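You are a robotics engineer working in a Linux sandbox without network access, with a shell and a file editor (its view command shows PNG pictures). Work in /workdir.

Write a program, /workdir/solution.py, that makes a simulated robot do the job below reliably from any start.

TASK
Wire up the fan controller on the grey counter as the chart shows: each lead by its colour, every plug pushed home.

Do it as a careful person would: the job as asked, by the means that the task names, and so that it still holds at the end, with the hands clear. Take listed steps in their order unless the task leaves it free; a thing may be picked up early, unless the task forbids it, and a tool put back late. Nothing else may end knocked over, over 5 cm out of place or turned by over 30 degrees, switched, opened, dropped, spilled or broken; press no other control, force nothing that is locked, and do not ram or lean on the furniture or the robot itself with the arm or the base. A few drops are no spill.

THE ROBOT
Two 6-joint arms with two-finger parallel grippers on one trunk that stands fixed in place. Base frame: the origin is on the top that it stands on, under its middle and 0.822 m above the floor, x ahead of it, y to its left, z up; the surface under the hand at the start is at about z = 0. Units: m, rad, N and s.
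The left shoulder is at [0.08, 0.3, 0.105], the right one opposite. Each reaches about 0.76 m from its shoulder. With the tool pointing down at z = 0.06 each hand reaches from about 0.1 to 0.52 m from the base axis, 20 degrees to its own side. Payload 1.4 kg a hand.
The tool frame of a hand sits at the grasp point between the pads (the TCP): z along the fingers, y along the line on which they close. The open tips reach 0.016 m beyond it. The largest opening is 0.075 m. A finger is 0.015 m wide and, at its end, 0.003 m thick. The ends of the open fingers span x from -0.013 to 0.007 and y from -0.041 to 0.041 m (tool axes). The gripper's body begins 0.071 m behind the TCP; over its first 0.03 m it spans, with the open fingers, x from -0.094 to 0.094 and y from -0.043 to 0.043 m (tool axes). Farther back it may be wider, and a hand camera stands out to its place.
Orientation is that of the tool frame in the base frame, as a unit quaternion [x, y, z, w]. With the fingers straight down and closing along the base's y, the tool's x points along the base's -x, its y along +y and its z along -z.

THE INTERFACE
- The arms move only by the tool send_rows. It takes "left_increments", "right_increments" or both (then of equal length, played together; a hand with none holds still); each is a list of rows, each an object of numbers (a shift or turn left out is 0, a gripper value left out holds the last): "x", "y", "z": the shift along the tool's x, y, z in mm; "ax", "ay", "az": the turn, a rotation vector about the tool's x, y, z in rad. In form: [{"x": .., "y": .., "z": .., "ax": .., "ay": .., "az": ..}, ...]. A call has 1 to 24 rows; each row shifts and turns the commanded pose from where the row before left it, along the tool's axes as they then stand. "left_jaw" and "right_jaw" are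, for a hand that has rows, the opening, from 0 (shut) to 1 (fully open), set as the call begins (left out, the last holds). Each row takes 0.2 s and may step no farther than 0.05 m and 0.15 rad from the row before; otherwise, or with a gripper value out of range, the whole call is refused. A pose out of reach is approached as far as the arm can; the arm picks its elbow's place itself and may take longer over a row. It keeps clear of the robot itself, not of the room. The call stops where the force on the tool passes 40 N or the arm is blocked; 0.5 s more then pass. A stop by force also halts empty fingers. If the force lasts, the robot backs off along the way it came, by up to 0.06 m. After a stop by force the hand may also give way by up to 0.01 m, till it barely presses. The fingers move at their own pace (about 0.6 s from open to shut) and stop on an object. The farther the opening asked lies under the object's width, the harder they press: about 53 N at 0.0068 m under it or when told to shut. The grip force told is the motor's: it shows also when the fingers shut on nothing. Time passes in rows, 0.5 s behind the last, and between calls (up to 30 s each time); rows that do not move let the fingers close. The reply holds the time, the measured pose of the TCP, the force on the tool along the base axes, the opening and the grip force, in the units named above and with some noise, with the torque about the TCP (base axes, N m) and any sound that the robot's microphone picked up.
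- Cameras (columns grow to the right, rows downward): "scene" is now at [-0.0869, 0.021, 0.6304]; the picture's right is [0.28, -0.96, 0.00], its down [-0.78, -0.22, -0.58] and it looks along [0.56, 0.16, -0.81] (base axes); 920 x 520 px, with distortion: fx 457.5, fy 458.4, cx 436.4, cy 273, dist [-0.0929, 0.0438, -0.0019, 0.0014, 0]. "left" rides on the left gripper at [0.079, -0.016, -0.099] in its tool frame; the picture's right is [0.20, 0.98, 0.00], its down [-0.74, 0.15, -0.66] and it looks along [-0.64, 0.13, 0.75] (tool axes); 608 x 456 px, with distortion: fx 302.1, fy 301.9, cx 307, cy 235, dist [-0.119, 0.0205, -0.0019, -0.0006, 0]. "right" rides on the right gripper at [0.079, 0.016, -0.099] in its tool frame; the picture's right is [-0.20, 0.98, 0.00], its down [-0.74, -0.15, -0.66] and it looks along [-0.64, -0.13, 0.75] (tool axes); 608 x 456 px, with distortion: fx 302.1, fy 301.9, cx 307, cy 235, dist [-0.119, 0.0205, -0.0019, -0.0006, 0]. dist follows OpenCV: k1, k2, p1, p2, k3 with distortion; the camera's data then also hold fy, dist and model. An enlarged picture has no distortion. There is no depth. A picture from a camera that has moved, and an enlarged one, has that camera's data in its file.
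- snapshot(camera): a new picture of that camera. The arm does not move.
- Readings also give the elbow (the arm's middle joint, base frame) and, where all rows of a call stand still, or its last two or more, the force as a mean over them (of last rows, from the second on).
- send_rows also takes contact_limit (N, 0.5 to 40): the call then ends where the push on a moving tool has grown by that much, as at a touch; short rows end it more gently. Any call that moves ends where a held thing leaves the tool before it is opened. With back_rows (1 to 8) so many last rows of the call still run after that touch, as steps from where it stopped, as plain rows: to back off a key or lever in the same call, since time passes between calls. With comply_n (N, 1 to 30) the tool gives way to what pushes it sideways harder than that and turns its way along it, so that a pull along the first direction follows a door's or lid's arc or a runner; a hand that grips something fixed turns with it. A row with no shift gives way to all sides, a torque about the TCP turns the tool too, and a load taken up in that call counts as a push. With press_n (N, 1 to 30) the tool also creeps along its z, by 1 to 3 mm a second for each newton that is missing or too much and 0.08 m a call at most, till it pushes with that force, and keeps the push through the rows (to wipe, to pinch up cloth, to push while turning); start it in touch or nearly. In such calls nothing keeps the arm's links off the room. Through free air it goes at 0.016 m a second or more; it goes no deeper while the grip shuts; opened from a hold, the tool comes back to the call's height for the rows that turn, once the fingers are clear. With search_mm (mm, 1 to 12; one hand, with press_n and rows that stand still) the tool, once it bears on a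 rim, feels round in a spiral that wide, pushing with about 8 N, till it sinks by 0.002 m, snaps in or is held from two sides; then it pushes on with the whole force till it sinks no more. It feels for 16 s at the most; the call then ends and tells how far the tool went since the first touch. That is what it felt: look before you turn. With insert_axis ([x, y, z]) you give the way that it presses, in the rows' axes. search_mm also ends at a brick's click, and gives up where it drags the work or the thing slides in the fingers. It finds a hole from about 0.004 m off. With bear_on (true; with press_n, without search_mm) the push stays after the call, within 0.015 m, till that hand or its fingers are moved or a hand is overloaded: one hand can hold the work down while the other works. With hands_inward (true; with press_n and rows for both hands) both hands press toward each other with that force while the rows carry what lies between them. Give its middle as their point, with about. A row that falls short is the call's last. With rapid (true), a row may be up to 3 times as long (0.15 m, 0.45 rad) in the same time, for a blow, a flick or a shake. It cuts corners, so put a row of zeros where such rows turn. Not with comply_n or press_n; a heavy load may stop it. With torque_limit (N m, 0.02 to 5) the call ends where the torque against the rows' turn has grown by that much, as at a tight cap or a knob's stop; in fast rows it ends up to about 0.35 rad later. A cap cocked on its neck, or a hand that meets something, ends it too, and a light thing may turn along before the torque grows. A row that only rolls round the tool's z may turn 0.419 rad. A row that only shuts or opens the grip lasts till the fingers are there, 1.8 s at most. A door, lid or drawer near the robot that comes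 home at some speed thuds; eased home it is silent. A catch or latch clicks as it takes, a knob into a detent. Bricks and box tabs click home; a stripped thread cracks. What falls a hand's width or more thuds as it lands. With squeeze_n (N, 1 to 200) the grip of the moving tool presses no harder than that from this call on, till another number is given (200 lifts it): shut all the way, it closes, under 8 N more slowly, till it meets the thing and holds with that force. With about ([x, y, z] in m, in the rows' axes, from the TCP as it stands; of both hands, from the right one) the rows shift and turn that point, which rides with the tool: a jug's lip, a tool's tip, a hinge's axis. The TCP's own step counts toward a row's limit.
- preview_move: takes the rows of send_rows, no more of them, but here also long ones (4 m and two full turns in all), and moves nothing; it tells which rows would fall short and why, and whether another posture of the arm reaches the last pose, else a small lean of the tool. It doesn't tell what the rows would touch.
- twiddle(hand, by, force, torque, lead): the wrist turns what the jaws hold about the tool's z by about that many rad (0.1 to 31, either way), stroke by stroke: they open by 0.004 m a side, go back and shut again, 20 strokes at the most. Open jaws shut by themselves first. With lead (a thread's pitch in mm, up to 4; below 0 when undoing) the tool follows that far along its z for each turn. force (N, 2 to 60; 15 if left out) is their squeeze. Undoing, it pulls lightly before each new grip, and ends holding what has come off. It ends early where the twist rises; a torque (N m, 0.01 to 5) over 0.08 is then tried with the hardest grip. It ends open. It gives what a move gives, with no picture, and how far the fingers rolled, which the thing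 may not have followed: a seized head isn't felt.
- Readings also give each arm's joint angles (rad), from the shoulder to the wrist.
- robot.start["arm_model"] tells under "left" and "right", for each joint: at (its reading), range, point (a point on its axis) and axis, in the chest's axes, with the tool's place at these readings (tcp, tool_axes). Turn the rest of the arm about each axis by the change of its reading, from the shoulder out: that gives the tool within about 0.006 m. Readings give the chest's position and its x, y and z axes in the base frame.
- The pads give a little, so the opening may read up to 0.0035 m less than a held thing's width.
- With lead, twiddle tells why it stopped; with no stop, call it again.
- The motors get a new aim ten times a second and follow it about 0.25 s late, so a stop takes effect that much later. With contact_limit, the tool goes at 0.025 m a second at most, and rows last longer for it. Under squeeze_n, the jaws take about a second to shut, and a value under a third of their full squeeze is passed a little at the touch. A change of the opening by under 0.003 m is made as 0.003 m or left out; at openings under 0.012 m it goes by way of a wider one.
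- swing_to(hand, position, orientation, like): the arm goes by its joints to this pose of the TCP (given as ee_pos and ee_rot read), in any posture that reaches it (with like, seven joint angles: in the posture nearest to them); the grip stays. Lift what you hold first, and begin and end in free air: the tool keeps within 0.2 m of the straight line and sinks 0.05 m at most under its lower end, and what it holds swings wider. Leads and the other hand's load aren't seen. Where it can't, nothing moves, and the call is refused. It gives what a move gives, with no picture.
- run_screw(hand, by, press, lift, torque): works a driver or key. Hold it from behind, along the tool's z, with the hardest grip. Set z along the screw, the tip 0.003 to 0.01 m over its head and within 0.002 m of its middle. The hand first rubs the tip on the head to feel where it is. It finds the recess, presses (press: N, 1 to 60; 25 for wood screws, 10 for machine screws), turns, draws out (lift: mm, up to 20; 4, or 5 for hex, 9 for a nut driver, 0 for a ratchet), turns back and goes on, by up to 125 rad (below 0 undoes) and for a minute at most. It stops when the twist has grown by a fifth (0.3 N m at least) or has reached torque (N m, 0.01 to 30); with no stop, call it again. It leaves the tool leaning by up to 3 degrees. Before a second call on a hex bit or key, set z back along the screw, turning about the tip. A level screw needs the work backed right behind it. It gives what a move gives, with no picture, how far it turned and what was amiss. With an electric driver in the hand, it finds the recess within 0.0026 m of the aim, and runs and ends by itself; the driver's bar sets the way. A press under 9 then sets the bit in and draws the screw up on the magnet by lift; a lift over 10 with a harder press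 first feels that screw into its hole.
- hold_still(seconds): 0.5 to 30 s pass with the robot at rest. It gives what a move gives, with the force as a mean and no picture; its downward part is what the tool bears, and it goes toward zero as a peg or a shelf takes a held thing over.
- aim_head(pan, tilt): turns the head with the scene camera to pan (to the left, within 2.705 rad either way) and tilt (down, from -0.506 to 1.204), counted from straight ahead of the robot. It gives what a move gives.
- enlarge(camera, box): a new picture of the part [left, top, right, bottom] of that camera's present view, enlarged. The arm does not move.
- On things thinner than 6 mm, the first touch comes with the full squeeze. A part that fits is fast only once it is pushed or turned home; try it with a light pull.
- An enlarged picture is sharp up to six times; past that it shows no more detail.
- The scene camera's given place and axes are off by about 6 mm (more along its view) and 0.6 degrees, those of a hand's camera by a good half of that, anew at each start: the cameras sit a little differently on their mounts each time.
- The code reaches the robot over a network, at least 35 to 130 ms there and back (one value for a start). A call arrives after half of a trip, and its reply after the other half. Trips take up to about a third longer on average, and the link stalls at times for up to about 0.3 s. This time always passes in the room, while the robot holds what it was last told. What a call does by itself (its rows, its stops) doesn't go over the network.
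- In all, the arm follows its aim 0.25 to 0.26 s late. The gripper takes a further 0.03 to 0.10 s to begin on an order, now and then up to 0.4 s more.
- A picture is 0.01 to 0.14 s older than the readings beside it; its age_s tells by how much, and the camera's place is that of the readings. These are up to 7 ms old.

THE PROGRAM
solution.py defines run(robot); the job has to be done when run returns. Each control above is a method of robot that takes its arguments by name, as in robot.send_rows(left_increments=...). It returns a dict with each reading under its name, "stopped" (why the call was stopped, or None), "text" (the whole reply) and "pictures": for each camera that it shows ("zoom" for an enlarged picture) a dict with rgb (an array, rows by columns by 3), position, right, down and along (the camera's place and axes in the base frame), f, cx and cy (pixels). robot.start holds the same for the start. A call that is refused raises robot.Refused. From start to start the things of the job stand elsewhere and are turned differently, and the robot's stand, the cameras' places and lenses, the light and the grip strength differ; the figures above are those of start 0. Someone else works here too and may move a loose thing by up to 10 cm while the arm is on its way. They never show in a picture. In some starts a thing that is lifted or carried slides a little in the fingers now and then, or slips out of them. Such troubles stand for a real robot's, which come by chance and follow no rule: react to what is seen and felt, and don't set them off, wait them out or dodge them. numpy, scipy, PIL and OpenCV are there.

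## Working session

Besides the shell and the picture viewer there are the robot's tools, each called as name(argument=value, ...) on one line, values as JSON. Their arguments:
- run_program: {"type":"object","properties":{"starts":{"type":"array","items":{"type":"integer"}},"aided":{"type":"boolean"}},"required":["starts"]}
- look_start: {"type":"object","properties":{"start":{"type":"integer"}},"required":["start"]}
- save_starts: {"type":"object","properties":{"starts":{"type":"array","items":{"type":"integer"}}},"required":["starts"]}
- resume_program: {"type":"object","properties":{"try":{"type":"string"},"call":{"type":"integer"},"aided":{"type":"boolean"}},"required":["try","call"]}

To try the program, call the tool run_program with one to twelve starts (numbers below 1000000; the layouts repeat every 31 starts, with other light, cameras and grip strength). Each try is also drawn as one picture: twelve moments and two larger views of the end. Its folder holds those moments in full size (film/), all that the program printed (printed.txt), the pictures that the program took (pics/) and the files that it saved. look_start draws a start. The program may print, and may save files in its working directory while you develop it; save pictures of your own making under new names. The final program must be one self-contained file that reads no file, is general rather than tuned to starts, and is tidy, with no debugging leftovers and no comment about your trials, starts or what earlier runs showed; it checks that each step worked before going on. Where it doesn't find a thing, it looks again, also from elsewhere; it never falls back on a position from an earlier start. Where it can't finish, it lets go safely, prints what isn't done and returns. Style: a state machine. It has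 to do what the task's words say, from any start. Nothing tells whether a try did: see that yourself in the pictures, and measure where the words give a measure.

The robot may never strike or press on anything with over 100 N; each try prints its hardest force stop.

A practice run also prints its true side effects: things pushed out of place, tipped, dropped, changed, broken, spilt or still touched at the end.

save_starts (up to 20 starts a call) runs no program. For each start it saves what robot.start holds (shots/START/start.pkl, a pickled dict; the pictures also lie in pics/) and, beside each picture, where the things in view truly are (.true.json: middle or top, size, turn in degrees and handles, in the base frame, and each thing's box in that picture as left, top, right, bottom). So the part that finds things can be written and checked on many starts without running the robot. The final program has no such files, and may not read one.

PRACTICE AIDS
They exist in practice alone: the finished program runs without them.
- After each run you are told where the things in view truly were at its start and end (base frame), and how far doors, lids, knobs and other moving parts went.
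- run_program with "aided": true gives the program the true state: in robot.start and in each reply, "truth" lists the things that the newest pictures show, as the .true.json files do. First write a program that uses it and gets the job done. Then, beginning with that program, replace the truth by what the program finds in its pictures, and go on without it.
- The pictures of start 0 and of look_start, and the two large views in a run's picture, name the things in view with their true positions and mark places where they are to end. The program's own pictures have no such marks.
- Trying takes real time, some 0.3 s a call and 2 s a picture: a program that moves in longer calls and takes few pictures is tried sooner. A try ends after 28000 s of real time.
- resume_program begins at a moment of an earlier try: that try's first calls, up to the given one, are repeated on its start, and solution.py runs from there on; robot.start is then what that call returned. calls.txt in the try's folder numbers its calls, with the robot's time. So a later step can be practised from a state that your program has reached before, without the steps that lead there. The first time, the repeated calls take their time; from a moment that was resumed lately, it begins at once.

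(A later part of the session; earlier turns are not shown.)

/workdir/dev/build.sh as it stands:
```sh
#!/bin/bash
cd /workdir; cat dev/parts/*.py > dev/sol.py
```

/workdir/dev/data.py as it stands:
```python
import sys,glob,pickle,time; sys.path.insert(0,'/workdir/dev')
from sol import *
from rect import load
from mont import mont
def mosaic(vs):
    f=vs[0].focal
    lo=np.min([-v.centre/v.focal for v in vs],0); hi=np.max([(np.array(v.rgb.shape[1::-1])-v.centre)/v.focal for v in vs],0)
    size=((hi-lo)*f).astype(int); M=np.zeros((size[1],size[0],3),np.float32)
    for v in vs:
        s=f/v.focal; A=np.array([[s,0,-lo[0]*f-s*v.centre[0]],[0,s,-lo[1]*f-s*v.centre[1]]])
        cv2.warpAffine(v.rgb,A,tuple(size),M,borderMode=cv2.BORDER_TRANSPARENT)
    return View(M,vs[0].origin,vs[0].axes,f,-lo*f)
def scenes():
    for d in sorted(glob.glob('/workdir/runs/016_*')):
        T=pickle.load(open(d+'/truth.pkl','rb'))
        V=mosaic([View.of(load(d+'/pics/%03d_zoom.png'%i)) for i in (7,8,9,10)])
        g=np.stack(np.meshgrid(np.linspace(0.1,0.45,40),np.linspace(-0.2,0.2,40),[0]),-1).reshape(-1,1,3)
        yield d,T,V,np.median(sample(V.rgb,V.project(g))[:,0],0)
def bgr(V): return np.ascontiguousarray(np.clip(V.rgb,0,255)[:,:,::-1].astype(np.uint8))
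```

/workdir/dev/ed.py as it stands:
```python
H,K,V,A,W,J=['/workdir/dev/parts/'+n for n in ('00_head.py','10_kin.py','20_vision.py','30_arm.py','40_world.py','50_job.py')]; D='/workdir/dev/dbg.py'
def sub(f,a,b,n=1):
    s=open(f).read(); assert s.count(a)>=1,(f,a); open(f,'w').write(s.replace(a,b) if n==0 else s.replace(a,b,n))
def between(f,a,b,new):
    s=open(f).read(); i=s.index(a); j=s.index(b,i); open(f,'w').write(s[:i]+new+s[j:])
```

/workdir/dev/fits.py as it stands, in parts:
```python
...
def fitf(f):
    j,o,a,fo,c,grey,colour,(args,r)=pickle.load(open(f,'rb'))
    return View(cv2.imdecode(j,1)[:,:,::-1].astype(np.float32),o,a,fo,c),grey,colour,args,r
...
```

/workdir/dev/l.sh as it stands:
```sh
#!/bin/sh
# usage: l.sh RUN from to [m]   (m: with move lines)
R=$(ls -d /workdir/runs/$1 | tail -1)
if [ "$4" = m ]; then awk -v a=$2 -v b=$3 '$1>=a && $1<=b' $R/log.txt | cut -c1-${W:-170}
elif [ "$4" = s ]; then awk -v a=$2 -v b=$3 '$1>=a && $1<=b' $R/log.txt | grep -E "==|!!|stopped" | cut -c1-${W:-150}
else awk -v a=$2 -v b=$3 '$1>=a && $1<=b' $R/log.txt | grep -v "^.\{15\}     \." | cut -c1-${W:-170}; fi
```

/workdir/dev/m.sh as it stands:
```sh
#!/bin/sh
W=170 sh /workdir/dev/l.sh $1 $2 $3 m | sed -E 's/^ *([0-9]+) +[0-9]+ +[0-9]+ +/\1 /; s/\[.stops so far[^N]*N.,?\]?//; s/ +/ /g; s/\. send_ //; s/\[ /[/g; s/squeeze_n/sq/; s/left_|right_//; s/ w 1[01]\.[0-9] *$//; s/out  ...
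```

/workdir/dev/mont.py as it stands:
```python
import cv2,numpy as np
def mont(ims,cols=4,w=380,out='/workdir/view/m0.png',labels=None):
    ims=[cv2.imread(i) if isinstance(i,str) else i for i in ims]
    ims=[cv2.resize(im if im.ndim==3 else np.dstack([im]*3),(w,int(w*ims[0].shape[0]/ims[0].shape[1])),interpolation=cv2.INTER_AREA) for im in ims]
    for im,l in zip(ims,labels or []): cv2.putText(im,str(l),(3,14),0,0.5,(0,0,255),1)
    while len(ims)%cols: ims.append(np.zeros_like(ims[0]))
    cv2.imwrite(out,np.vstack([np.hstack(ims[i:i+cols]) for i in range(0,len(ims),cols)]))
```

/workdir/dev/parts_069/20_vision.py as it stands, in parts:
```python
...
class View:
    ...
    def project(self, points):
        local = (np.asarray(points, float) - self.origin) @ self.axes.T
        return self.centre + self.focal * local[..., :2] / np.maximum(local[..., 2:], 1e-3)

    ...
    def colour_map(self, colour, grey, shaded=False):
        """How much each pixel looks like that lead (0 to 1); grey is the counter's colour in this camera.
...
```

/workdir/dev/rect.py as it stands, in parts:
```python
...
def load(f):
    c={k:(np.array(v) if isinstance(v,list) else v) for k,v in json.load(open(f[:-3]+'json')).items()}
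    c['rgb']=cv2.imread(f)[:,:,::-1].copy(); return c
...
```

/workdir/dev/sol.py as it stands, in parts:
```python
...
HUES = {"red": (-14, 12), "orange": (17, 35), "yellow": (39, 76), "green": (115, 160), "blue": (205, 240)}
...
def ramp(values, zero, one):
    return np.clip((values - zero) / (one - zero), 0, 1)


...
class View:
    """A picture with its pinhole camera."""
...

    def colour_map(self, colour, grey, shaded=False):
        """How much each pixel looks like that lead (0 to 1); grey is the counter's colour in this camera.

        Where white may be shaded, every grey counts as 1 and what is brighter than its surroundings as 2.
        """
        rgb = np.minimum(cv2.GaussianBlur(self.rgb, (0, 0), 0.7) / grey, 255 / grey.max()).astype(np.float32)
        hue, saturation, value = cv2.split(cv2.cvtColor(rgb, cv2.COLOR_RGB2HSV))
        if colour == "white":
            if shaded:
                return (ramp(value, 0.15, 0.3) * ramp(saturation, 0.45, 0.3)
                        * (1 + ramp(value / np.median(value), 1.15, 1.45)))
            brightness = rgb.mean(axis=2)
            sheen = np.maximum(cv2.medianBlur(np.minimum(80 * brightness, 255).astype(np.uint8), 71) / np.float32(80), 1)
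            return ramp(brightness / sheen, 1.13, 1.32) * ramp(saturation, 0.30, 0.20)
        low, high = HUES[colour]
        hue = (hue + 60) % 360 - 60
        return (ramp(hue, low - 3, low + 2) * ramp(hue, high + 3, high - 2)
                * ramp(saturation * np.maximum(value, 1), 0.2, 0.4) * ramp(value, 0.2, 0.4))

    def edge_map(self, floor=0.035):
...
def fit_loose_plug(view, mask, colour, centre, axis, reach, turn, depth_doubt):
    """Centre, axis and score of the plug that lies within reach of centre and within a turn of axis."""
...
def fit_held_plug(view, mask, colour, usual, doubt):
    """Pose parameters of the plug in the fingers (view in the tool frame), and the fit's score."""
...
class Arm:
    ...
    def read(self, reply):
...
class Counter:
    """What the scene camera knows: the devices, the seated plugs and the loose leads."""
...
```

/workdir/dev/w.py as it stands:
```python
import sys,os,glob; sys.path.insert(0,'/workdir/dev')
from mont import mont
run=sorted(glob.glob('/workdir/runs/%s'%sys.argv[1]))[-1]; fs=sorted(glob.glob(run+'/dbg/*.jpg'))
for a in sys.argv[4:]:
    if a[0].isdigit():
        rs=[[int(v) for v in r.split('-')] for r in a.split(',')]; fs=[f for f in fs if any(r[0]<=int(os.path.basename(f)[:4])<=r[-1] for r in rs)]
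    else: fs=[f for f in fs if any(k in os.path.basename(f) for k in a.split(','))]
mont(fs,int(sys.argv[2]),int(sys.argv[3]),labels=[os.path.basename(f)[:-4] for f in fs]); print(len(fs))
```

```bash
cd /workdir && sh dev/m.sh 069_start201 1011 1030 | cut -c1-170; grep -n "seen\|plugs" runs/069_start201/log.txt | awk '$2>=1011 && $2<=1083' | cut -c1-170 | head -20; python dev/w.py 069_start201 4 440 1011-1075 find; cp view/m0.png view/m1.png;  python dev/w.py 069_start215 4 440 617-700 find,scene
```

```text
1011 plugs orange [(0.9, [283, -95, 7], -151, 0)]
1011 == pick orange grill LIGHT right at [283. -95. 7.] cost 0.80 tilt 13 roll 0 flip 0 
1012 r 23 {'jaw': 0.267} p [302.3 -84.1 75.2] F [-0.5 -0.2 0.7] w 20.0 
1013 seen (0.52, [274, -98, 7], -151, 0) rise 0 moved [5.8 -5.1 -0.8]
1013 seen (0.55, [274, -99, 3], -152, 0) rise 5 moved [5.5 -5.7 -4.5]
1013 !! Setback the plug is not where it was
1013 == recover orange grill LIGHT right
1014 r 4 {'sq': 200, 'jaw': 0.267} p [302.1 -84.3 74.9] F [0. -0.9 -0.1] w 20.0 
1015 r 5 p [302.9 -83. 111. ] F [-0.3 1.5 0.4] w 20.0 
1015 == survey orange grill LIGHT right
1016 r 16 p [219. -493.5 253. ] F [0.4 -0.5 1.6] w 20.0 
1020 plugs orange [(0.9, [283, -95, 7], -152, 0)]
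1020 == pick orange grill LIGHT right at [283. -95. 7.] cost 1.50 tilt 13 roll 0 flip 0 
1021 r 23 {'jaw': 0.267} p [288.3 -89.4 65.7] F [0.1 0. 0.3] w 20.0 
1022 seen (0.51, [273, -99, 8], -153, 0) rise 0 moved [4.5 -6.3 -0.1]
1022 seen (0.55, [274, -100, 1], 26, 0) rise 0 moved [5.7 -6.8 -7.2]
1022 !! Setback the plug is not where it was
1022 == recover orange grill LIGHT right
1023 r 4 {'sq': 200, 'jaw': 0.267} p [288.1 -89. 64.6] F [-1. -1.3 0.1] w 20.0 
1024 r 5 p [289.7 -86.3 101.6] F [-0.9 0.4 -1.2] w 20.0 
1024 == survey orange grill LIGHT right
1025 r 16 p [214.8 -496.8 251.8] F [0.7 -0.3 1.4] w 20.0 
1029 plugs orange [(0.9, [283, -96, 6], -151, 0)]
1029 == pick orange grill LIGHT left at [283. -96. 6.] cost 1.83 tilt 0 roll 0 flip 0 (array([275., -25., 6.]), 119)
1030 l 24 {'jaw': 0.267} p [221.6 230. 158.1] F [-0.5 -0.3 0. ] w 20.4 
6
18
```

View /workdir/view/m1.png

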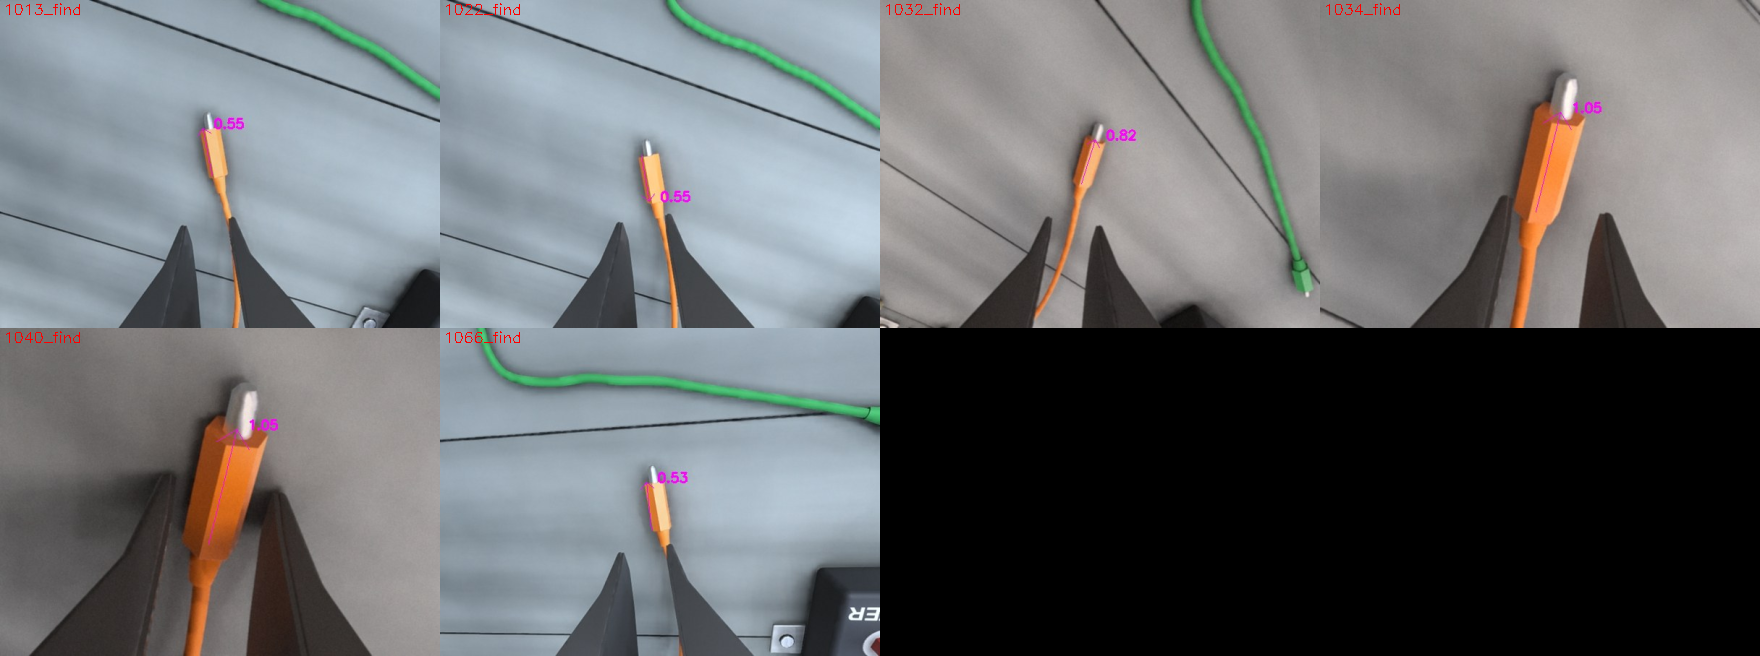

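```bash
cd /workdir && sed -n 210,470p dev/parts/20_vision.py | grep -n "def fit_loose_plug" -A48; cat > /tmp/q48.py <<'E'
import sys; sys.path.insert(0,'/workdir/dev')
from fits import *
for run,n in (('069_start201',1013),('069_start201',1066),('069_start187',1339)):
    f=sorted(glob.glob(f'/workdir/runs/{run}/fits/{n:04d}_loose.pkl') or glob.glob(f'/workdir/runs/{run}/fits/{str(n)[:3]}?_loose.pkl'))[0]
    v,grey,colour,args,r=fitf(f)
    u=v.project(r[0]).astype(int); row=v.rgb[u[1],u[0]-12:u[0]+44:4]
    rgb=np.minimum(row/grey,255/grey.max()).astype(np.float32)[None]; hsv=cv2.cvtColor(rgb,cv2.COLOR_RGB2HSV)[0]
    print(f,grey,r[2]); print(np.hstack([row,hsv,v.colour_map(colour,grey,True)[u[1],u[0]-12:u[0]+44:4,None]]))
E
python /tmp/q48.py; python dev/w.py 069_start187 6 300 1336-1376 find; cp view/m0.png view/m1.png;  python dev/w.py 069_start215 6 300 617-700 find; python -c "
import cv2,numpy as np
cv2.imwrite('view/m0.png',np.vstack([cv2.imread('view/m1.png'),cv2.imread('view/m0.png')]))"
```

```text
107:def fit_loose_plug(view, mask, colour, centre, axis, reach, turn, depth_doubt):
108-    """Centre, axis and score of the plug that lies within reach of centre and within a turn of axis."""
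109-    edges, sight = view.edge_map(), unit(centre - view.origin)
110-    coarse, wide = (widen(edges, size * view.scale(centre)) for size in (0.001, 0.0005))
111-
112-    def pose(trials):
113-        return centre + trials[:, :3] @ [[1, 0, 0], [0, 1, 0], sight], direction(*trials[:, 3:5].T)
114-
115-    def likeness(trials, edges):
116-        centres, axes = pose(trials)
117-        return plug_likeness(view, edges, mask, colour, centres + BODY / 2 * axes, axes, trials[:, 5], 1)
118-
119-    def score(trials, edges):
120-        return (likeness(trials, edges) - 0.02 * (trials[:, 2] / depth_doubt) ** 2 - 0.15 * abs(trials[:, 4])
121-                - 2 * norm(trials[:, :2], axis=1))
122-
123-    span = np.arange(-reach, reach, 0.0017)
124-    grid = lattice(span, span, [0], bearing(axis) + np.arange(-turn, turn + 0.01, 0.15), [0, -0.6], [0.25])
125-    grid = grid[(norm(grid[:, :2], axis=1) < reach) & (sample(mask, view.project(pose(grid)[0])) > 0.3)]
126-    if not len(grid):
127-        return centre, axis, 0
128-    by_edges, by_outline = np.hstack([(score(part, coarse), outline_score(view, mask, *pose(part), 0.002))
129-                                      for part in np.array_split(grid, 1 + len(grid) // 4000)])
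130-    fits = []
131-    for weight in (1, 0) * 4:
132-        trial = grid[(by_edges + weight * by_outline).argmax()]
133-        by_edges[norm((grid - trial) * [1, 1, 0, 0.01, 0.006, 0], axis=1) < 0.004] = -9
134-        trial, _ = climb(lambda t: score(t, wide), trial, [0.001, 0.001, depth_doubt, 0.07, 0.2, 0.3], 8, 120)
135-        fits.append(climb(lambda t: score(t, edges), trial, [0.0003, 0.0003, depth_doubt / 3, 0.015, 0.07, 0.08], 8, 120))
136-        if fits[-1][1] > 0.85:
137-            break
138-    trial = max(fits, key=lambda fit: fit[1])[0][None]
139-    return *(part[0] for part in pose(trial)), likeness(trial, edges)[0]
140-
141-
142-def held_pose(trials):
143-    """Front face centre and axis (tool frame) of a plug in the fingers, from reach, offset, side, angle and slew."""
144-    reach, offset, side, angle, slew = trials.T[:5]
145-    axes = unit(np.stack([np.sin(angle), slew, np.cos(angle)], axis=-1))
146-    across = np.stack([np.cos(angle), 0 * angle, -np.sin(angle)], axis=-1)
147-    return PINCH + reach[:, None] * axes + offset[:, None] * across + side[:, None] * [0, 1, 0], axes
148-
149-
150-def foreshortened(view, pose, turns):
151-    """Poses of a held plug that are turned toward or away from the camera, with its front edge the same in the picture."""
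152-    front, axis = held_pose(pose[None])
153-    toward = facing_frame(view, front, axis)[1]
154-    cos, sin = np.cos(turns)[:, None], np.sin(turns)[:, None]
155-    axes = cos * axis + sin * toward
/workdir/runs/069_start201/fits/1013_loose.pkl [149.5 163.  173.5] 0.5485547678631055
[[102.   111.   116.    54.33   0.02   0.68   0.  ]
 [ 91.    90.    95.     4.51   0.1    0.61   0.  ]
 [170.   105.    63.    21.79   0.68   1.14   1.  ]
 [177.   100.    44.    23.21   0.79   1.18   1.  ]
 [247.   195.   135.    36.28   0.47   1.47   0.37]
 [244.   198.   138.    37.31   0.46   1.47   0.16]
 [244.   198.   136.    37.69   0.47   1.47   0.09]
 [247.   193.   129.    36.4    0.49   1.47   0.31]
 [246.   183.   112.    34.74   0.56   1.47   0.68]
 [133.   123.   114.    25.16   0.26   0.89   0.37]
 [130.   135.   141.    16.39   0.07   0.87   0.  ]
 [139.   146.   154.    11.52   0.05   0.93   0.  ]
 [147.   156.   163.    24.08   0.04   0.98   0.  ]
 [151.   161.   170.    15.7    0.03   1.01   0.  ]]
/workdir/runs/069_start201/fits/1066_loose.pkl [149.5 163.  173.5] 0.5275272986183985
[[122.   126.   129.    24.39   0.09   0.82   0.  ]
 [110.   114.   117.    24.45   0.08   0.74   0.  ]
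 [101.    99.   102.    13.32   0.13   0.68   0.  ]
 [200.   123.    69.    22.78   0.7    1.34   1.  ]
 [216.   118.    43.    23.86   0.83   1.44   1.  ]
 [194.   113.    47.    24.68   0.79   1.3    1.  ]
 [249.   213.   161.    41.95   0.37   1.47   0.  ]
 [248.   214.   166.    41.65   0.35   1.47   0.  ]
 [249.   216.   165.    43.28   0.35   1.47   0.  ]
 [226.   166.   114.    26.68   0.55   1.47   1.  ]
 [129.   124.   128.    11.02   0.15   0.86   0.  ]
 [132.   139.   145.    21.64   0.05   0.88   0.  ]
 [142.   149.   157.    12.3    0.05   0.95   0.  ]
 [150.   159.   166.    24.08   0.05   1.     0.  ]]
/workdir/runs/069_start187/fits/1339_loose.pkl [156.5 157.5 146. ] 0.5569076863102667
[[ 95.    92.    85.     4.68   0.04   0.61   0.  ]
 [ 87.    84.    75.    27.91   0.08   0.56   0.  ]
 [ 88.    77.    55.    36.27   0.33   0.56   0.46]
 [208.   172.    50.    45.59   0.74   1.33   1.  ]
 [230.   211.    82.    51.41   0.62   1.47   1.  ]
 [150.   143.    88.    51.48   0.37   0.96   0.79]
 [126.   126.   114.    47.37   0.03   0.81   0.  ]
 [132.   132.   120.    45.08   0.03   0.84   0.  ]
 [136.   138.   125.    81.51   0.02   0.88   0.  ]
 [142.   144.   131.    84.45   0.02   0.91   0.  ]
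 [144.   144.   132.    38.12   0.02   0.92   0.  ]
 [143.   143.   131.    38.87   0.02   0.91   0.  ]
 [142.   142.   130.    39.59   0.02   0.91   0.  ]
 [144.   146.   135.   159.64   0.01   0.93   0.  ]]
5
12
```

View /workdir/view/m0.png

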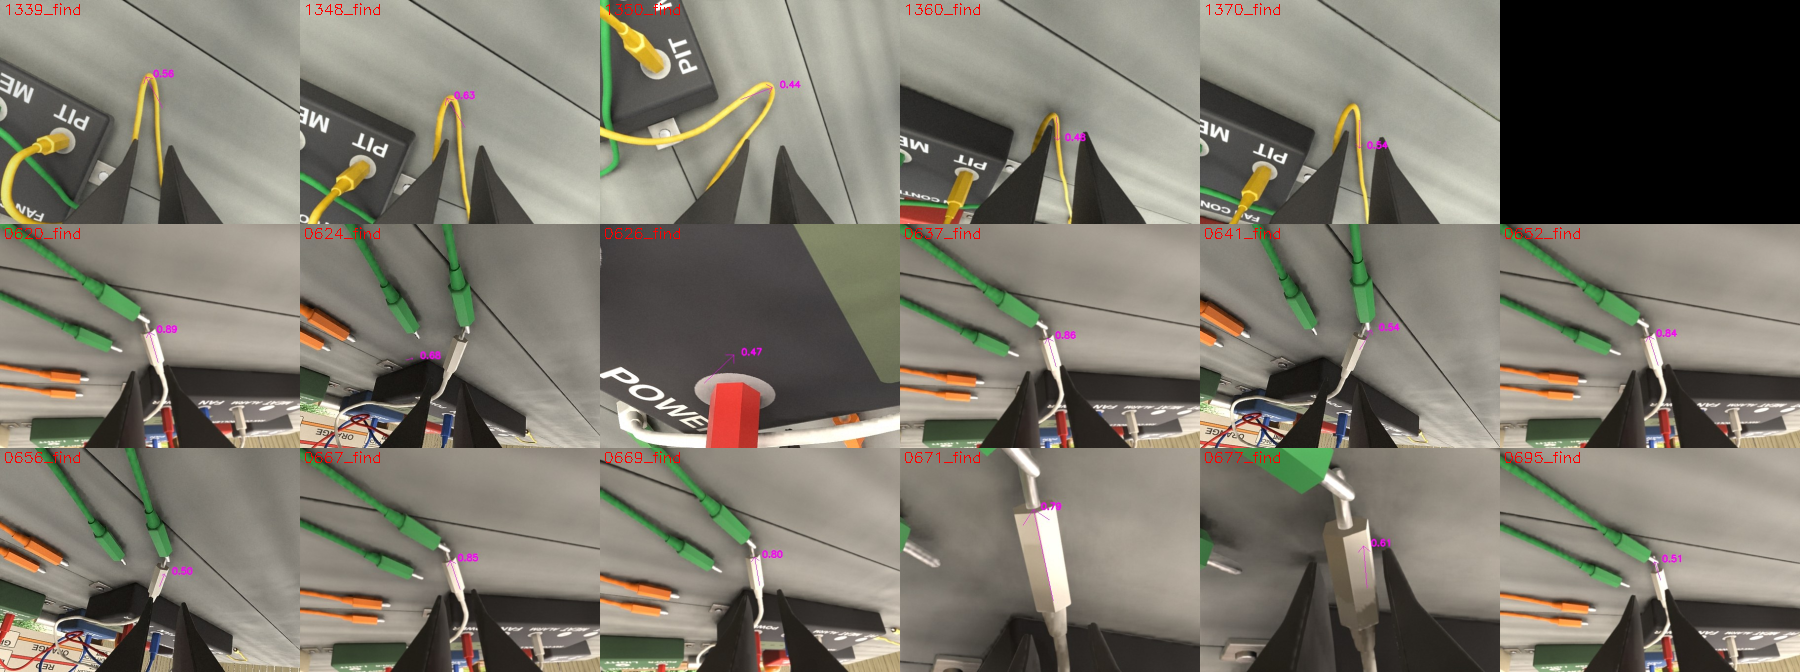

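```bash
cd /workdir && cp dev/sol.py /tmp/sol_old.py && python - <<'E'
import sys; sys.path.insert(0,'dev')
from ed import *
sub(V,'''        low, high = HUES[colour]
        hue = (hue + 60) % 360 - 60
''','''        low, high = HUES[colour]
        hue = (hue + 60) % 360 - 60
        if colour == "orange" and close:
            high += 11 * ramp(self.rgb[..., 0], 232, 244)  # where red is at its limit, orange looks yellowish
''')
sub(V,"def colour_map(self, colour, grey, shaded=False):","def colour_map(self, colour, grey, close=False):")
sub(V,"            if shaded:","            if close:")
sub(V,"Where white may be shaded, every grey counts as 1 and what is brighter than its surroundings as 2.","In a close view white may be shaded: every grey counts as 1 and what is brighter than its surroundings as 2.")
E
sh dev/build.sh && cat > /tmp/q49.py <<'E'
import sys; sys.path.insert(0,'/workdir/dev'); sys.path.insert(0,'/tmp')
from fits import *
import sol_old, multiprocessing as mp
def one(f):
    v,grey,colour,args,r=fitf(f)
    if colour!='orange': return
    new=v.colour_map(colour,grey,True); old=sol_old.View.colour_map(v,colour,grey,True)
    if (new-old>0.4).sum()<150: return
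    if 'loose' in f:
        a,b=[fit_loose_plug(v,m,colour,*args) for m in (old,new)]; return f[14:],round(a[2],2),round(b[2],2),round(norm(a[0]-b[0])*1000,1)
    a,b=[fit_held_plug(v,m,colour,*args) for m in (old,new)]; return f[14:],round(a[1],2),round(b[1],2),round(norm(a[0][:3]-b[0][:3])*1000,1),round(np.degrees(a[0][3]-b[0][3]),1)
fs=sorted(glob.glob('/workdir/runs/06[79]_*/fits/*_loose.pkl'))+sorted(glob.glob('/workdir/runs/069_*/fits/*_held.pkl'))[::3]
with mp.Pool(8) as p: R=[r for r in p.map(one,fs,8) if r]
for k in('loose','held'):
    r=[x for x in R if k in x[0]]; d=np.array([x[2]-x[1] for x in r]); print(k,len(r),d.mean(),d.min(),d.max())
    for x in r:
        if abs(x[2]-x[1])>0.1 or x[3]>1.5: print(x[0],*map(float,x[1:]))
E
nproc; OMP_NUM_THREADS=1 python /tmp/q49.py
```

```text
2
loose 37 0.16432432432432434 0.0 0.5
067_start157/fits/1215_loose.pkl 0.55 0.57 5.7
067_start180/fits/0893_loose.pkl 0.47 0.97 27.9
067_start180/fits/0906_loose.pkl 0.85 0.96 1.2
067_start180/fits/1104_loose.pkl 0.87 0.99 0.0
067_start180/fits/1111_loose.pkl 0.66 1.03 5.6
067_start180/fits/1137_loose.pkl 0.5 0.88 5.3
067_start180/fits/1147_loose.pkl 0.65 0.85 0.6
069_start187/fits/0817_loose.pkl 0.86 1.05 0.1
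069_start187/fits/0823_loose.pkl 0.87 1.06 0.1
069_start201/fits/1013_loose.pkl 0.54 0.91 3.9
069_start201/fits/1022_loose.pkl 0.52 0.92 3.9
069_start201/fits/1066_loose.pkl 0.55 0.92 7.0
069_start201/fits/1076_loose.pkl 0.54 0.91 7.8
069_start214/fits/0953_loose.pkl 0.77 0.9 0.5
069_start214/fits/1073_loose.pkl 0.85 0.97 1.1
069_start215/fits/1270_loose.pkl 0.66 0.87 0.9
069_start215/fits/1319_loose.pkl 0.69 0.95 0.4
069_start215/fits/1321_loose.pkl 0.8 0.92 0.3
069_start215/fits/1323_loose.pkl 0.58 0.92 2.1
069_start215/fits/1332_loose.pkl 0.58 0.96 4.8
069_start215/fits/1335_loose.pkl 0.69 0.85 1.5
069_start215/fits/1401_loose.pkl 0.86 1.02 0.4
069_start215/fits/1510_loose.pkl 0.6 0.81 1.1
held 23 0.0 0.0 0.0
```

```bash
cd /workdir && sed -n 240,475p dev/parts/20_vision.py | awk '/^def fit_loose_plug/{s=1} /^def held_pose/{s=0} !s'
```

```text
    fits = [climb(lambda shifts: score(shifts, edges), shift, [0.0007] * 3, 6, 80)
            for shift in grid[np.argsort(-score(grid, widen(edges, 3)))[:8]]]
    shift, value = max(fits, key=lambda fit: fit[1])
    return views[0].origin + shift, value


def ridge_points(view, fronts, axes, rolls, behind):
    """The picture's points of a plug's four nearest ridges, at these distances behind its front."""
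    side, toward = facing_frame(view, fronts, axes)
    turns = (wrap(6 * rolls[:, None]) / 6 + np.arange(4) * np.pi / 3)[..., None]
    corners = fronts[:, None] + CORNER_RADIUS * (np.cos(turns) * side[:, None] + np.sin(turns) * toward[:, None])
    return [view.project(corners - length * axes[:, None]) for length in behind]


def line_support(edges, corners, count):
    """Mean edge strength along lines through corners."""
    return np.average(edge_support(edges, corners[:, :-1], corners[:, 1:], count), axis=1,
                      weights=norm(np.diff(corners, axis=1), axis=-1) + 1e-6)


def plug_edges(view, edges, colour, fronts, axes, rolls, bare):
    """How well a plug's sides (so far as they are bare), ridges, ends, pin and boot lie on edges, and none on its faces."""
    front, near, farther, middle, back = ridge_points(view, fronts, axes, rolls, (0, 0.002, 0.0035, bare * BODY, BODY))
    sideways = facing_frame(view, fronts, axes)[0][:, None] * [[1], [-1]]
    root, tip, heel, tail = (view.project((fronts + along * axes)[:, None] + radius * sideways) for along, radius in (
        (0.3 * PIN_LENGTH[colour], PIN_RADIUS[colour]), (PIN_LENGTH[colour] - 0.002, PIN_RADIUS[colour]), *BOOT))

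    def lengthwise(starts, ends):
        return edge_support(edges, starts, ends, 10).mean(axis=1)

    def crosswise(corners):
        return line_support(edges, corners, 6)

    return (2 * lengthwise(front[:, ::3], middle[:, ::3]) + 1.5 * lengthwise(front[:, 1:3], back[:, 1:3])
            + lengthwise(root, tip) + 2.5 * crosswise(front) + bare * (1.8 * crosswise(back) + lengthwise(heel, tail))
            - 1.2 * np.maximum(crosswise(near), crosswise(farther))) / (7 + 2.8 * bare)


def plug_ends(view, edges, colour, fronts, axes, rolls):
    """How well the pin's tapered tip and the body's chamfered rear lie on edges; they tell the foreshortening."""
    side, toward = (vectors[:, None] for vectors in facing_frame(view, fronts, axes))
    slant = np.sum(axes * unit(fronts - view.origin), axis=1)[:, None]

    def circle(along, radius, turns):
        offsets = along[..., None] * axes[:, None] + radius[..., None] * (
            np.cos(turns)[..., None] * side + np.sin(turns)[..., None] * toward)
        return view.project(fronts[:, None] + offsets)

    outward, length, radius = np.radians(np.linspace(15, 165, 7)), PIN_LENGTH[colour], PIN_RADIUS[colour]
    sideways, forward = np.cos(outward), np.sin(outward)
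    on_end = TAPER * np.sqrt(1 - slant ** 2) * forward > (1 - TIP_SHARE) * radius * np.hypot(sideways, forward * slant)
    tip = circle(length - TAPER * ~on_end, radius * np.where(on_end, TIP_SHARE, 1), np.arctan2(forward * slant, sideways))
    turns = np.radians(np.linspace(55, 125, 7))
    hexagon = CORNER_RADIUS * np.cos(np.pi / 6) / np.cos((turns - rolls[:, None]) % (np.pi / 3) - np.pi / 6)
    rear = [circle(np.array(-BODY - cut), hexagon - cut, turns) for cut in (0, CHAMFER)]
    return 0.4 * line_support(edges, tip, 3) + 0.3 * sum(line_support(edges, line, 3) for line in rear)


def plug_likeness(view, edges, mask, colour, fronts, axes, rolls, bare, gap=0.0012):
    """How well a plug fits a close picture: its edges, its colour, and how sharply that ends at its sides and front."""
    side, toward = facing_frame(view, fronts, axes)
    slant = np.sign(np.sum(axes * (view.origin - fronts), axis=1))[:, None]
    along, across = np.tile([0.15, 0.45, 0.75], 2) * bare * BODY, np.repeat([1, -1], 3)
    cap = np.array([-0.8, -0.55, 0.55, 0.8])

    def tint(lengthwise, sideways, depth):
        points = (fronts[:, None] + lengthwise[:, None] * axes[:, None]
                  + sideways[:, None] * side[:, None] + depth[..., None] * toward[:, None])
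        return sample(mask, view.project(points)).mean(axis=1)

    bulge = -slant * np.sqrt(1 - cap ** 2) * RADIUS
    sides = tint(-along, across * (RADIUS - gap), 0 * along) - tint(-along, across * (RADIUS + gap), 0 * along)
    front = tint(0 * cap - gap, cap * RADIUS, bulge) - tint(0 * cap + gap, cap * RADIUS, bulge)
    face = tint(-np.array([gap, gap, *along[:3]]), np.array([-0.2, 0.2, 0, 0, 0]) * RADIUS, np.full(5, RADIUS))
    shape = plug_edges(view, edges, colour, fronts, axes, rolls, bare)
    return shape + 0.4 * np.clip((sides + front) / 2, shape, 1) + 0.4 * np.minimum(face - 1, 0)


def held_pose(trials):
    """Front face centre and axis (tool frame) of a plug in the fingers, from reach, offset, side, angle and slew."""
    reach, offset, side, angle, slew = trials.T[:5]
    axes = unit(np.stack([np.sin(angle), slew, np.cos(angle)], axis=-1))
    across = np.stack([np.cos(angle), 0 * angle, -np.sin(angle)], axis=-1)
    return PINCH + reach[:, None] * axes + offset[:, None] * across + side[:, None] * [0, 1, 0], axes


def foreshortened(view, pose, turns):
    """Poses of a held plug that are turned toward or away from the camera, with its front edge the same in the picture."""
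    front, axis = held_pose(pose[None])
    toward = facing_frame(view, front, axis)[1]
    cos, sin = np.cos(turns)[:, None], np.sin(turns)[:, None]
    axes = cos * axis + sin * toward
    x, y, z = (front + RADIUS * (toward - cos * toward + sin * axis) - PINCH).T
    angle, flat = np.arctan2(axes[:, 0], axes[:, 2]), norm(axes[:, ::2], axis=1)
    reach = (x * np.sin(angle) + z * np.cos(angle)) / flat
    return np.column_stack([reach, x * np.cos(angle) - z * np.sin(angle), y - reach * axes[:, 1], angle,
                            axes[:, 1] / flat, np.full(len(turns), pose[5])])


def fit_held_plug(view, mask, colour, usual, doubt):
    """Pose parameters of the plug in the fingers (view in the tool frame), and the fit's score."""
    edges = view.edge_map()
    wide = widen(edges, 3)

    def likeness(trials, edges):
        return plug_likeness(view, edges, mask, colour, *held_pose(trials), trials[:, 5], 0.4)

    def score(trials, edges):
        return (likeness(trials, edges) + 0.4 * plug_ends(view, edges, colour, *held_pose(trials), trials[:, 5])
                - 0.02 * (((trials - usual * [1, 1, 0, 1, 0, 0])[:, :5] / doubt) ** 2).sum(axis=1))

    def polish(pose):
        return climb(lambda t: score(t, edges), pose, [0.0003, 0.0005, 0.0002, 0.02, 0.008, 0.04], 10)

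    def refine(pose):
        return polish(climb(lambda t: score(t, wide), pose, [0.0012, 0.0015, 0.0006, min(doubt[3], 0.1), 0.02, 0.15], 8)[0])

    fits = [refine(usual)]
    if fits[0][1] < 0.85:
        trials = usual + np.random.default_rng(1).standard_normal((8000, 6)) * [*doubt * [1.3, 0.7, 0.7, 1, 0.7], 1]
        fits += [refine(trial) for trial in trials[np.argsort(-score(trials, widen(edges, 5)))[:2]]]
    trials = foreshortened(view, max(fits, key=lambda fit: fit[1])[0], np.radians(np.arange(-20, 20, 0.5)))
    scores = score(trials, edges)
    peaks = np.flatnonzero((scores >= np.roll(scores, 1)) & (scores >= np.roll(scores, -1)))
    fits += [polish(trials[peak]) for peak in peaks[np.argsort(-scores[peaks])[:3]]]
    pose = max(fits, key=lambda fit: fit[1])[0]
    return pose, likeness(pose[None], edges)[0]


# --------------------------------------------------------------------------- sockets in pictures

def ring_points(centres, leans, radius, count=48):
    turns = np.linspace(0, 2 * np.pi, count, endpoint=False)
    flat = np.stack([np.cos(turns), np.sin(turns)], axis=-1) * radius
    return centres[:, None] + np.concatenate([np.broadcast_to(flat, (len(centres), count, 2)),
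                                              -(leans @ flat.T)[..., None]], axis=-1)


def fit_ring(view, guess, radius, doubt, hidden, grey):
    """Centre and upward normal of the socket's ring near guess, and the share of its rim that was seen.

    doubt tells how far off the guess may be across the view, along it and in lean; hidden marks the held plug's pixels.
    """
    edges = view.edge_map(0.02) * ~hidden[..., None]
    smooth = cv2.GaussianBlur((view.rgb * grey.mean() / grey).astype(np.float32), (0, 0), 1.5) + 20
    pale, plain = np.log(smooth.min(axis=2)), ramp(smooth.min(axis=2) / smooth.max(axis=2), 0.55, 0.75)
    basis = np.vstack([view.axes[:2], unit(guess - view.origin)])
    reach, depth, lean = doubt

    def score(trials, edges, gap):
        centres, leans = guess + trials[:, :3] @ basis, trials[:, 3:]
        rim, inner, outer = (view.project(ring_points(centres, leans, radius + shift)) for shift in (0, -gap, gap))
        tangent = unit(np.roll(rim, -1, axis=1) - np.roll(rim, 1, axis=1))
        brighter = ramp(sample(pale, inner) - sample(pale, outer), 0, 0.05) * sample(plain, inner)
        seen = (edge_support(edges, rim - tangent, rim + tangent, 1) * (0.3 + 0.7 * brighter)).mean(axis=1)
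        return seen - 0.02 * ((trials[:, 2:] / [depth, lean, lean]) ** 2).sum(axis=1)

    span = np.arange(-reach, reach, 0.0007)
    grid = lattice(span, span, [-depth, 0, depth] if depth > 0.01 else [0], [0], [0])
    wide = widen(edges, 0.0006 * view.scale(guess))
    scores = np.concatenate([score(part, wide, 0.0015) for part in np.array_split(grid, 1 + len(grid) // 8000)])
    spread, fits = np.array([0.0005, 0.0005, depth / 2, lean / 2, lean / 2]), []
    for _ in range(3):
        pose = grid[scores.argmax()]
        scores[norm(grid[:, :2] - pose[:2], axis=1) < 0.004] = -1
        pose, _ = climb(lambda t: score(t, wide, 0.0012), pose, spread, 6, 120)
        fits.append(climb(lambda t: score(t, edges, 0.0008), pose, 0.4 * spread, 10, 120))
        if fits[-1][1] > 0.6:
            break
    pose, value = max(fits, key=lambda fit: fit[1])
    return guess + pose[:3] @ basis, unit(np.array([*pose[3:], 1])), value


def fit_panel(view):
    """Place of the controller's middle socket, the turn of the panel and the fit's score, from the scene picture."""
    step = 0.001
    xs, ys = np.arange(0.15, 0.72, step), np.arange(-0.45, 0.70, step)
    plane = np.stack(np.broadcast_arrays(xs[:, None], ys, TOP), axis=-1)
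    top_view = sample(view.rgb.min(axis=2), view.project(plane))
    radius = np.hypot(*np.mgrid[-13:14, -13:14]) * step
    ring = (ramp(radius, RING_RADIUS + 0.0007, RING_RADIUS - 0.0007) * ramp(radius, 0.001, 0.004)).astype(np.float32)
    likeness = np.maximum(np.pad(cv2.matchTemplate(top_view, ring, cv2.TM_CCOEFF_NORMED), 13), 0) ** 2
    layout = np.array(list(SOCKETS.values()))

    def score(trials, image):
        cos, sin = trials[:, 3:] * np.cos(trials[:, 2:3]), trials[:, 3:] * np.sin(trials[:, 2:3])
        x = trials[:, :1] + cos * layout[:, 0] - sin * layout[:, 1]
        y = trials[:, 1:2] + sin * layout[:, 0] + cos * layout[:, 1]
        return sample(image, np.stack([y - ys[0], x - xs[0]], axis=-1) / step).mean(axis=1)

    grid = lattice(np.arange(0.18, 0.48, 0.004), np.arange(-0.05, 0.40, 0.004), np.linspace(-0.2, 0.2, 21), [1])
    wide = cv2.GaussianBlur(cv2.dilate(likeness, np.ones((5, 5), np.uint8)), (0, 0), 2)
    scores = np.concatenate([score(part, wide) for part in np.array_split(grid, 10)])
    pose, _ = climb(lambda trials: score(trials, wide), grid[scores.argmax()], [0.002, 0.002, 0.01, 0.01], 6)
    pose, value = climb(lambda trials: score(trials, likeness), pose, [0.001, 0.001, 0.004, 0.004], 8)
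    return pose[:2], pose[2], value
```

```bash
cd /workdir && cat > /tmp/q50.py <<'E'
import sys; sys.path.insert(0,'/workdir/dev')
from fits import *
import collections
S=collections.defaultdict(list)
for f in sorted(glob.glob('/workdir/runs/06[79]_*/fits/*_loose.pkl')):
    j,o,a,fo,c,grey,colour,(args,r)=pickle.load(open(f,'rb')); S[colour].append((r[2],f))
ims=[]
for k,v in S.items():
    s=np.array([x[0] for x in v]); print(k,len(s),np.percentile(s,[5,10,25,50]),(s<0.7).sum())
    if k=='orange': continue
    low=[f for x,f in v if x<0.72 and '069_' in f]
    for f in low[::max(1,len(low)//(14 if k=='white' else 7))][:14 if k=='white' else 7]:
        im=cv2.resize(cv2.imread(f.replace('fits','dbg').replace('loose.pkl','find.jpg')),(256,192),interpolation=cv2.INTER_AREA); cv2.putText(im,f[23:26]+' '+f[-14:-10]+k[:3],(4,18),0,0.6,(255,255,0),2); ims.append(im)
cols=7; ims+=[np.zeros_like(ims[0])]*(-len(ims)%cols)
cv2.imwrite('/workdir/view/m0.png',np.vstack([np.hstack(ims[i:i+cols]) for i in range(0,len(ims),cols)]))
E
python /tmp/q50.py
```

```text
white 550 [0.67 0.76 0.83 0.89] 37
red 311 [0.89 0.92 0.98 1.04] 5
blue 213 [0.88 0.9  0.96 1.01] 0
orange 398 [0.59 0.73 0.88 0.97] 37
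green 258 [0.65 0.81 0.9  0.96] 17
yellow 308 [0.58 0.68 0.93 1.02] 35
```

View /workdir/view/m0.png

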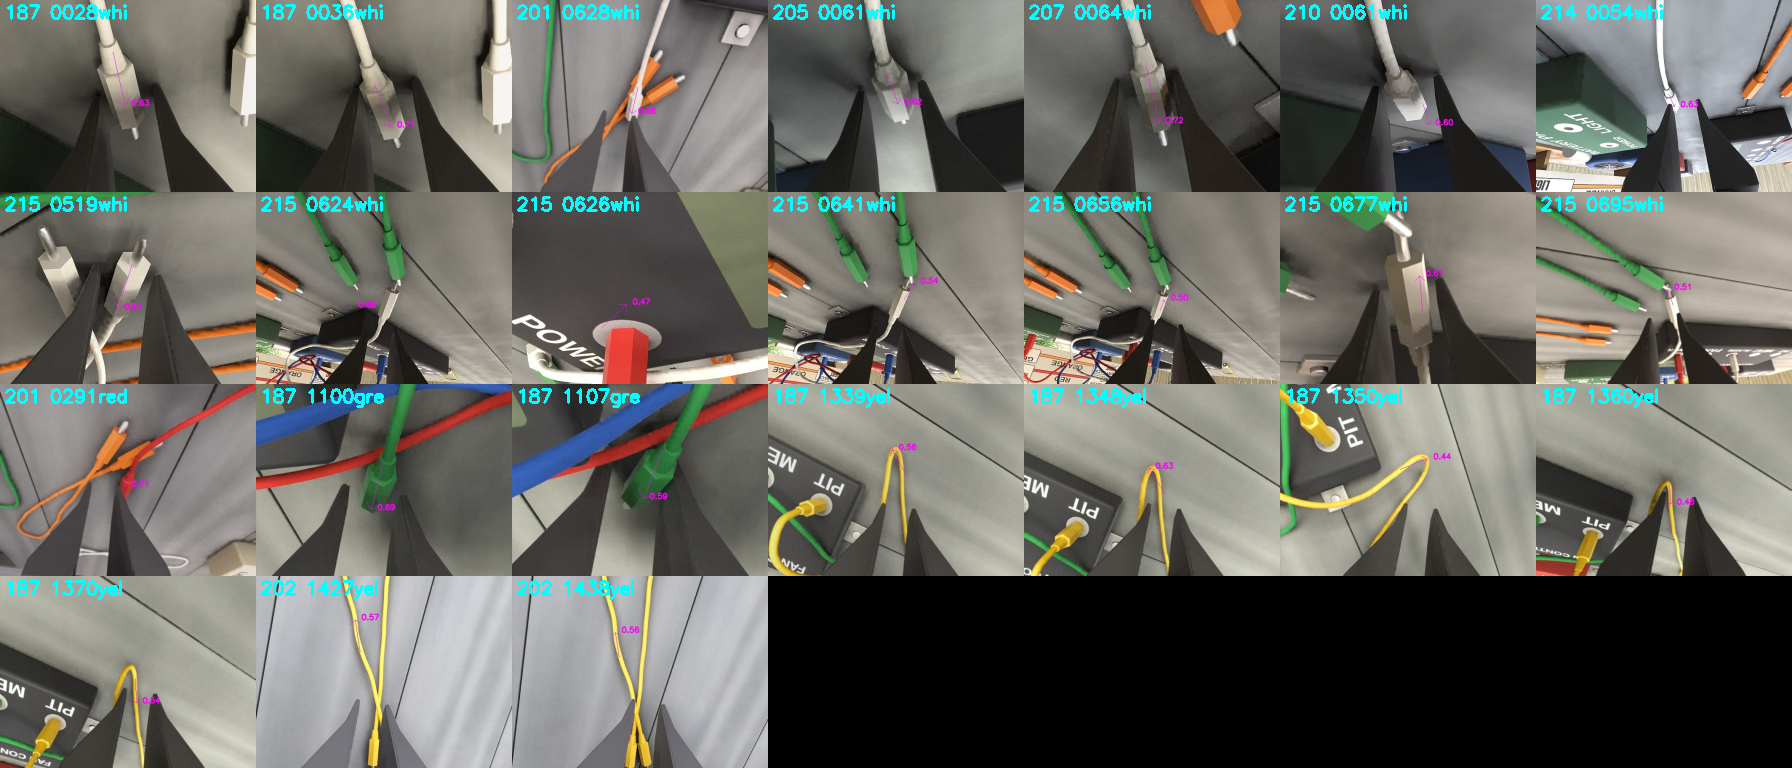

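```bash
cd /workdir && python - <<'E'
import ast,re,collections
src=open('dev/sol.py').read(); t=ast.parse(src)
names=collections.Counter(re.findall(r'[A-Za-z_]\w*',src))
defs=[n.name for n in ast.walk(t) if isinstance(n,(ast.FunctionDef,ast.ClassDef))]
consts=[x.id for n in t.body if isinstance(n,ast.Assign) for tg in n.targets for x in ast.walk(tg) if isinstance(x,ast.Name)]
imps=[a.asname or a.name for n in t.body if isinstance(n,(ast.Import,ast.ImportFrom)) for a in n.names]
print('unused',[d for d in defs+consts+imps if names[d]<2])
attrs=collections.defaultdict(lambda:[0,0])
for n in ast.walk(t):
    if isinstance(n,ast.Attribute): attrs[n.attr][isinstance(n.ctx,ast.Load)]+=1
print('attr never read',[a for a,(s,l) in attrs.items() if not l], 'methods never used',[d for d in defs if d not in attrs and not any(isinstance(n,ast.Name) and n.id==d for n in ast.walk(t))])
for f in ast.walk(t):
    if isinstance(f,ast.FunctionDef):
        st={n.id for n in ast.walk(f) if isinstance(n,ast.Name) and isinstance(n.ctx,ast.Store)}|{a.arg for a in f.args.args}
        ld={n.id for n in ast.walk(f) if isinstance(n,ast.Name) and isinstance(n.ctx,ast.Load)}
        if st-ld-{'_','self'}: print(f.name,st-ld-{'_','self'})
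L=src.split('\n'); print(len(L),collections.Counter(min(len(l)//5*5,135) for l in L if len(l)>115))
for i,l in enumerate(L):
    if len(l)>125: print(i+1,len(l),l.strip()[:60])
E
```

```text
unused []
attr never read [] methods never used ['__init__', 'shows', '__init__', '__init__', '__init__', '__init__', '__init__', '__init__']
1940 Counter({115: 48, 120: 38, 125: 9, 130: 3})
60 129 FINGER_ENDS = np.array(list(product((-0.013, 0.007), (-0.012
78 127 GREATEST_SWING, PART_SWING, LAST_LEAN = np.radians([48, 35, 
998 129 cv2.circle(fixed, self.view.project(point).astype(int).tolis
1383 132 apart, span, depth = norm(rest.centre - other.centre), norm(
1412 128 poses = [pose for pose in self.resting_poses(plug or cable) 
1459 130 options = [(plan.cost + (15 * max(0.8 - plug.score, 0) if pl
1594 130 if state := self.choose(self.plans, filter(self.leaves_well,
1603 127 if state := self.choose(self.hoist_plans, sorted(self.find_p
1738 126 if held.angle < min((self.fixture[3] if self.fixture else np
```

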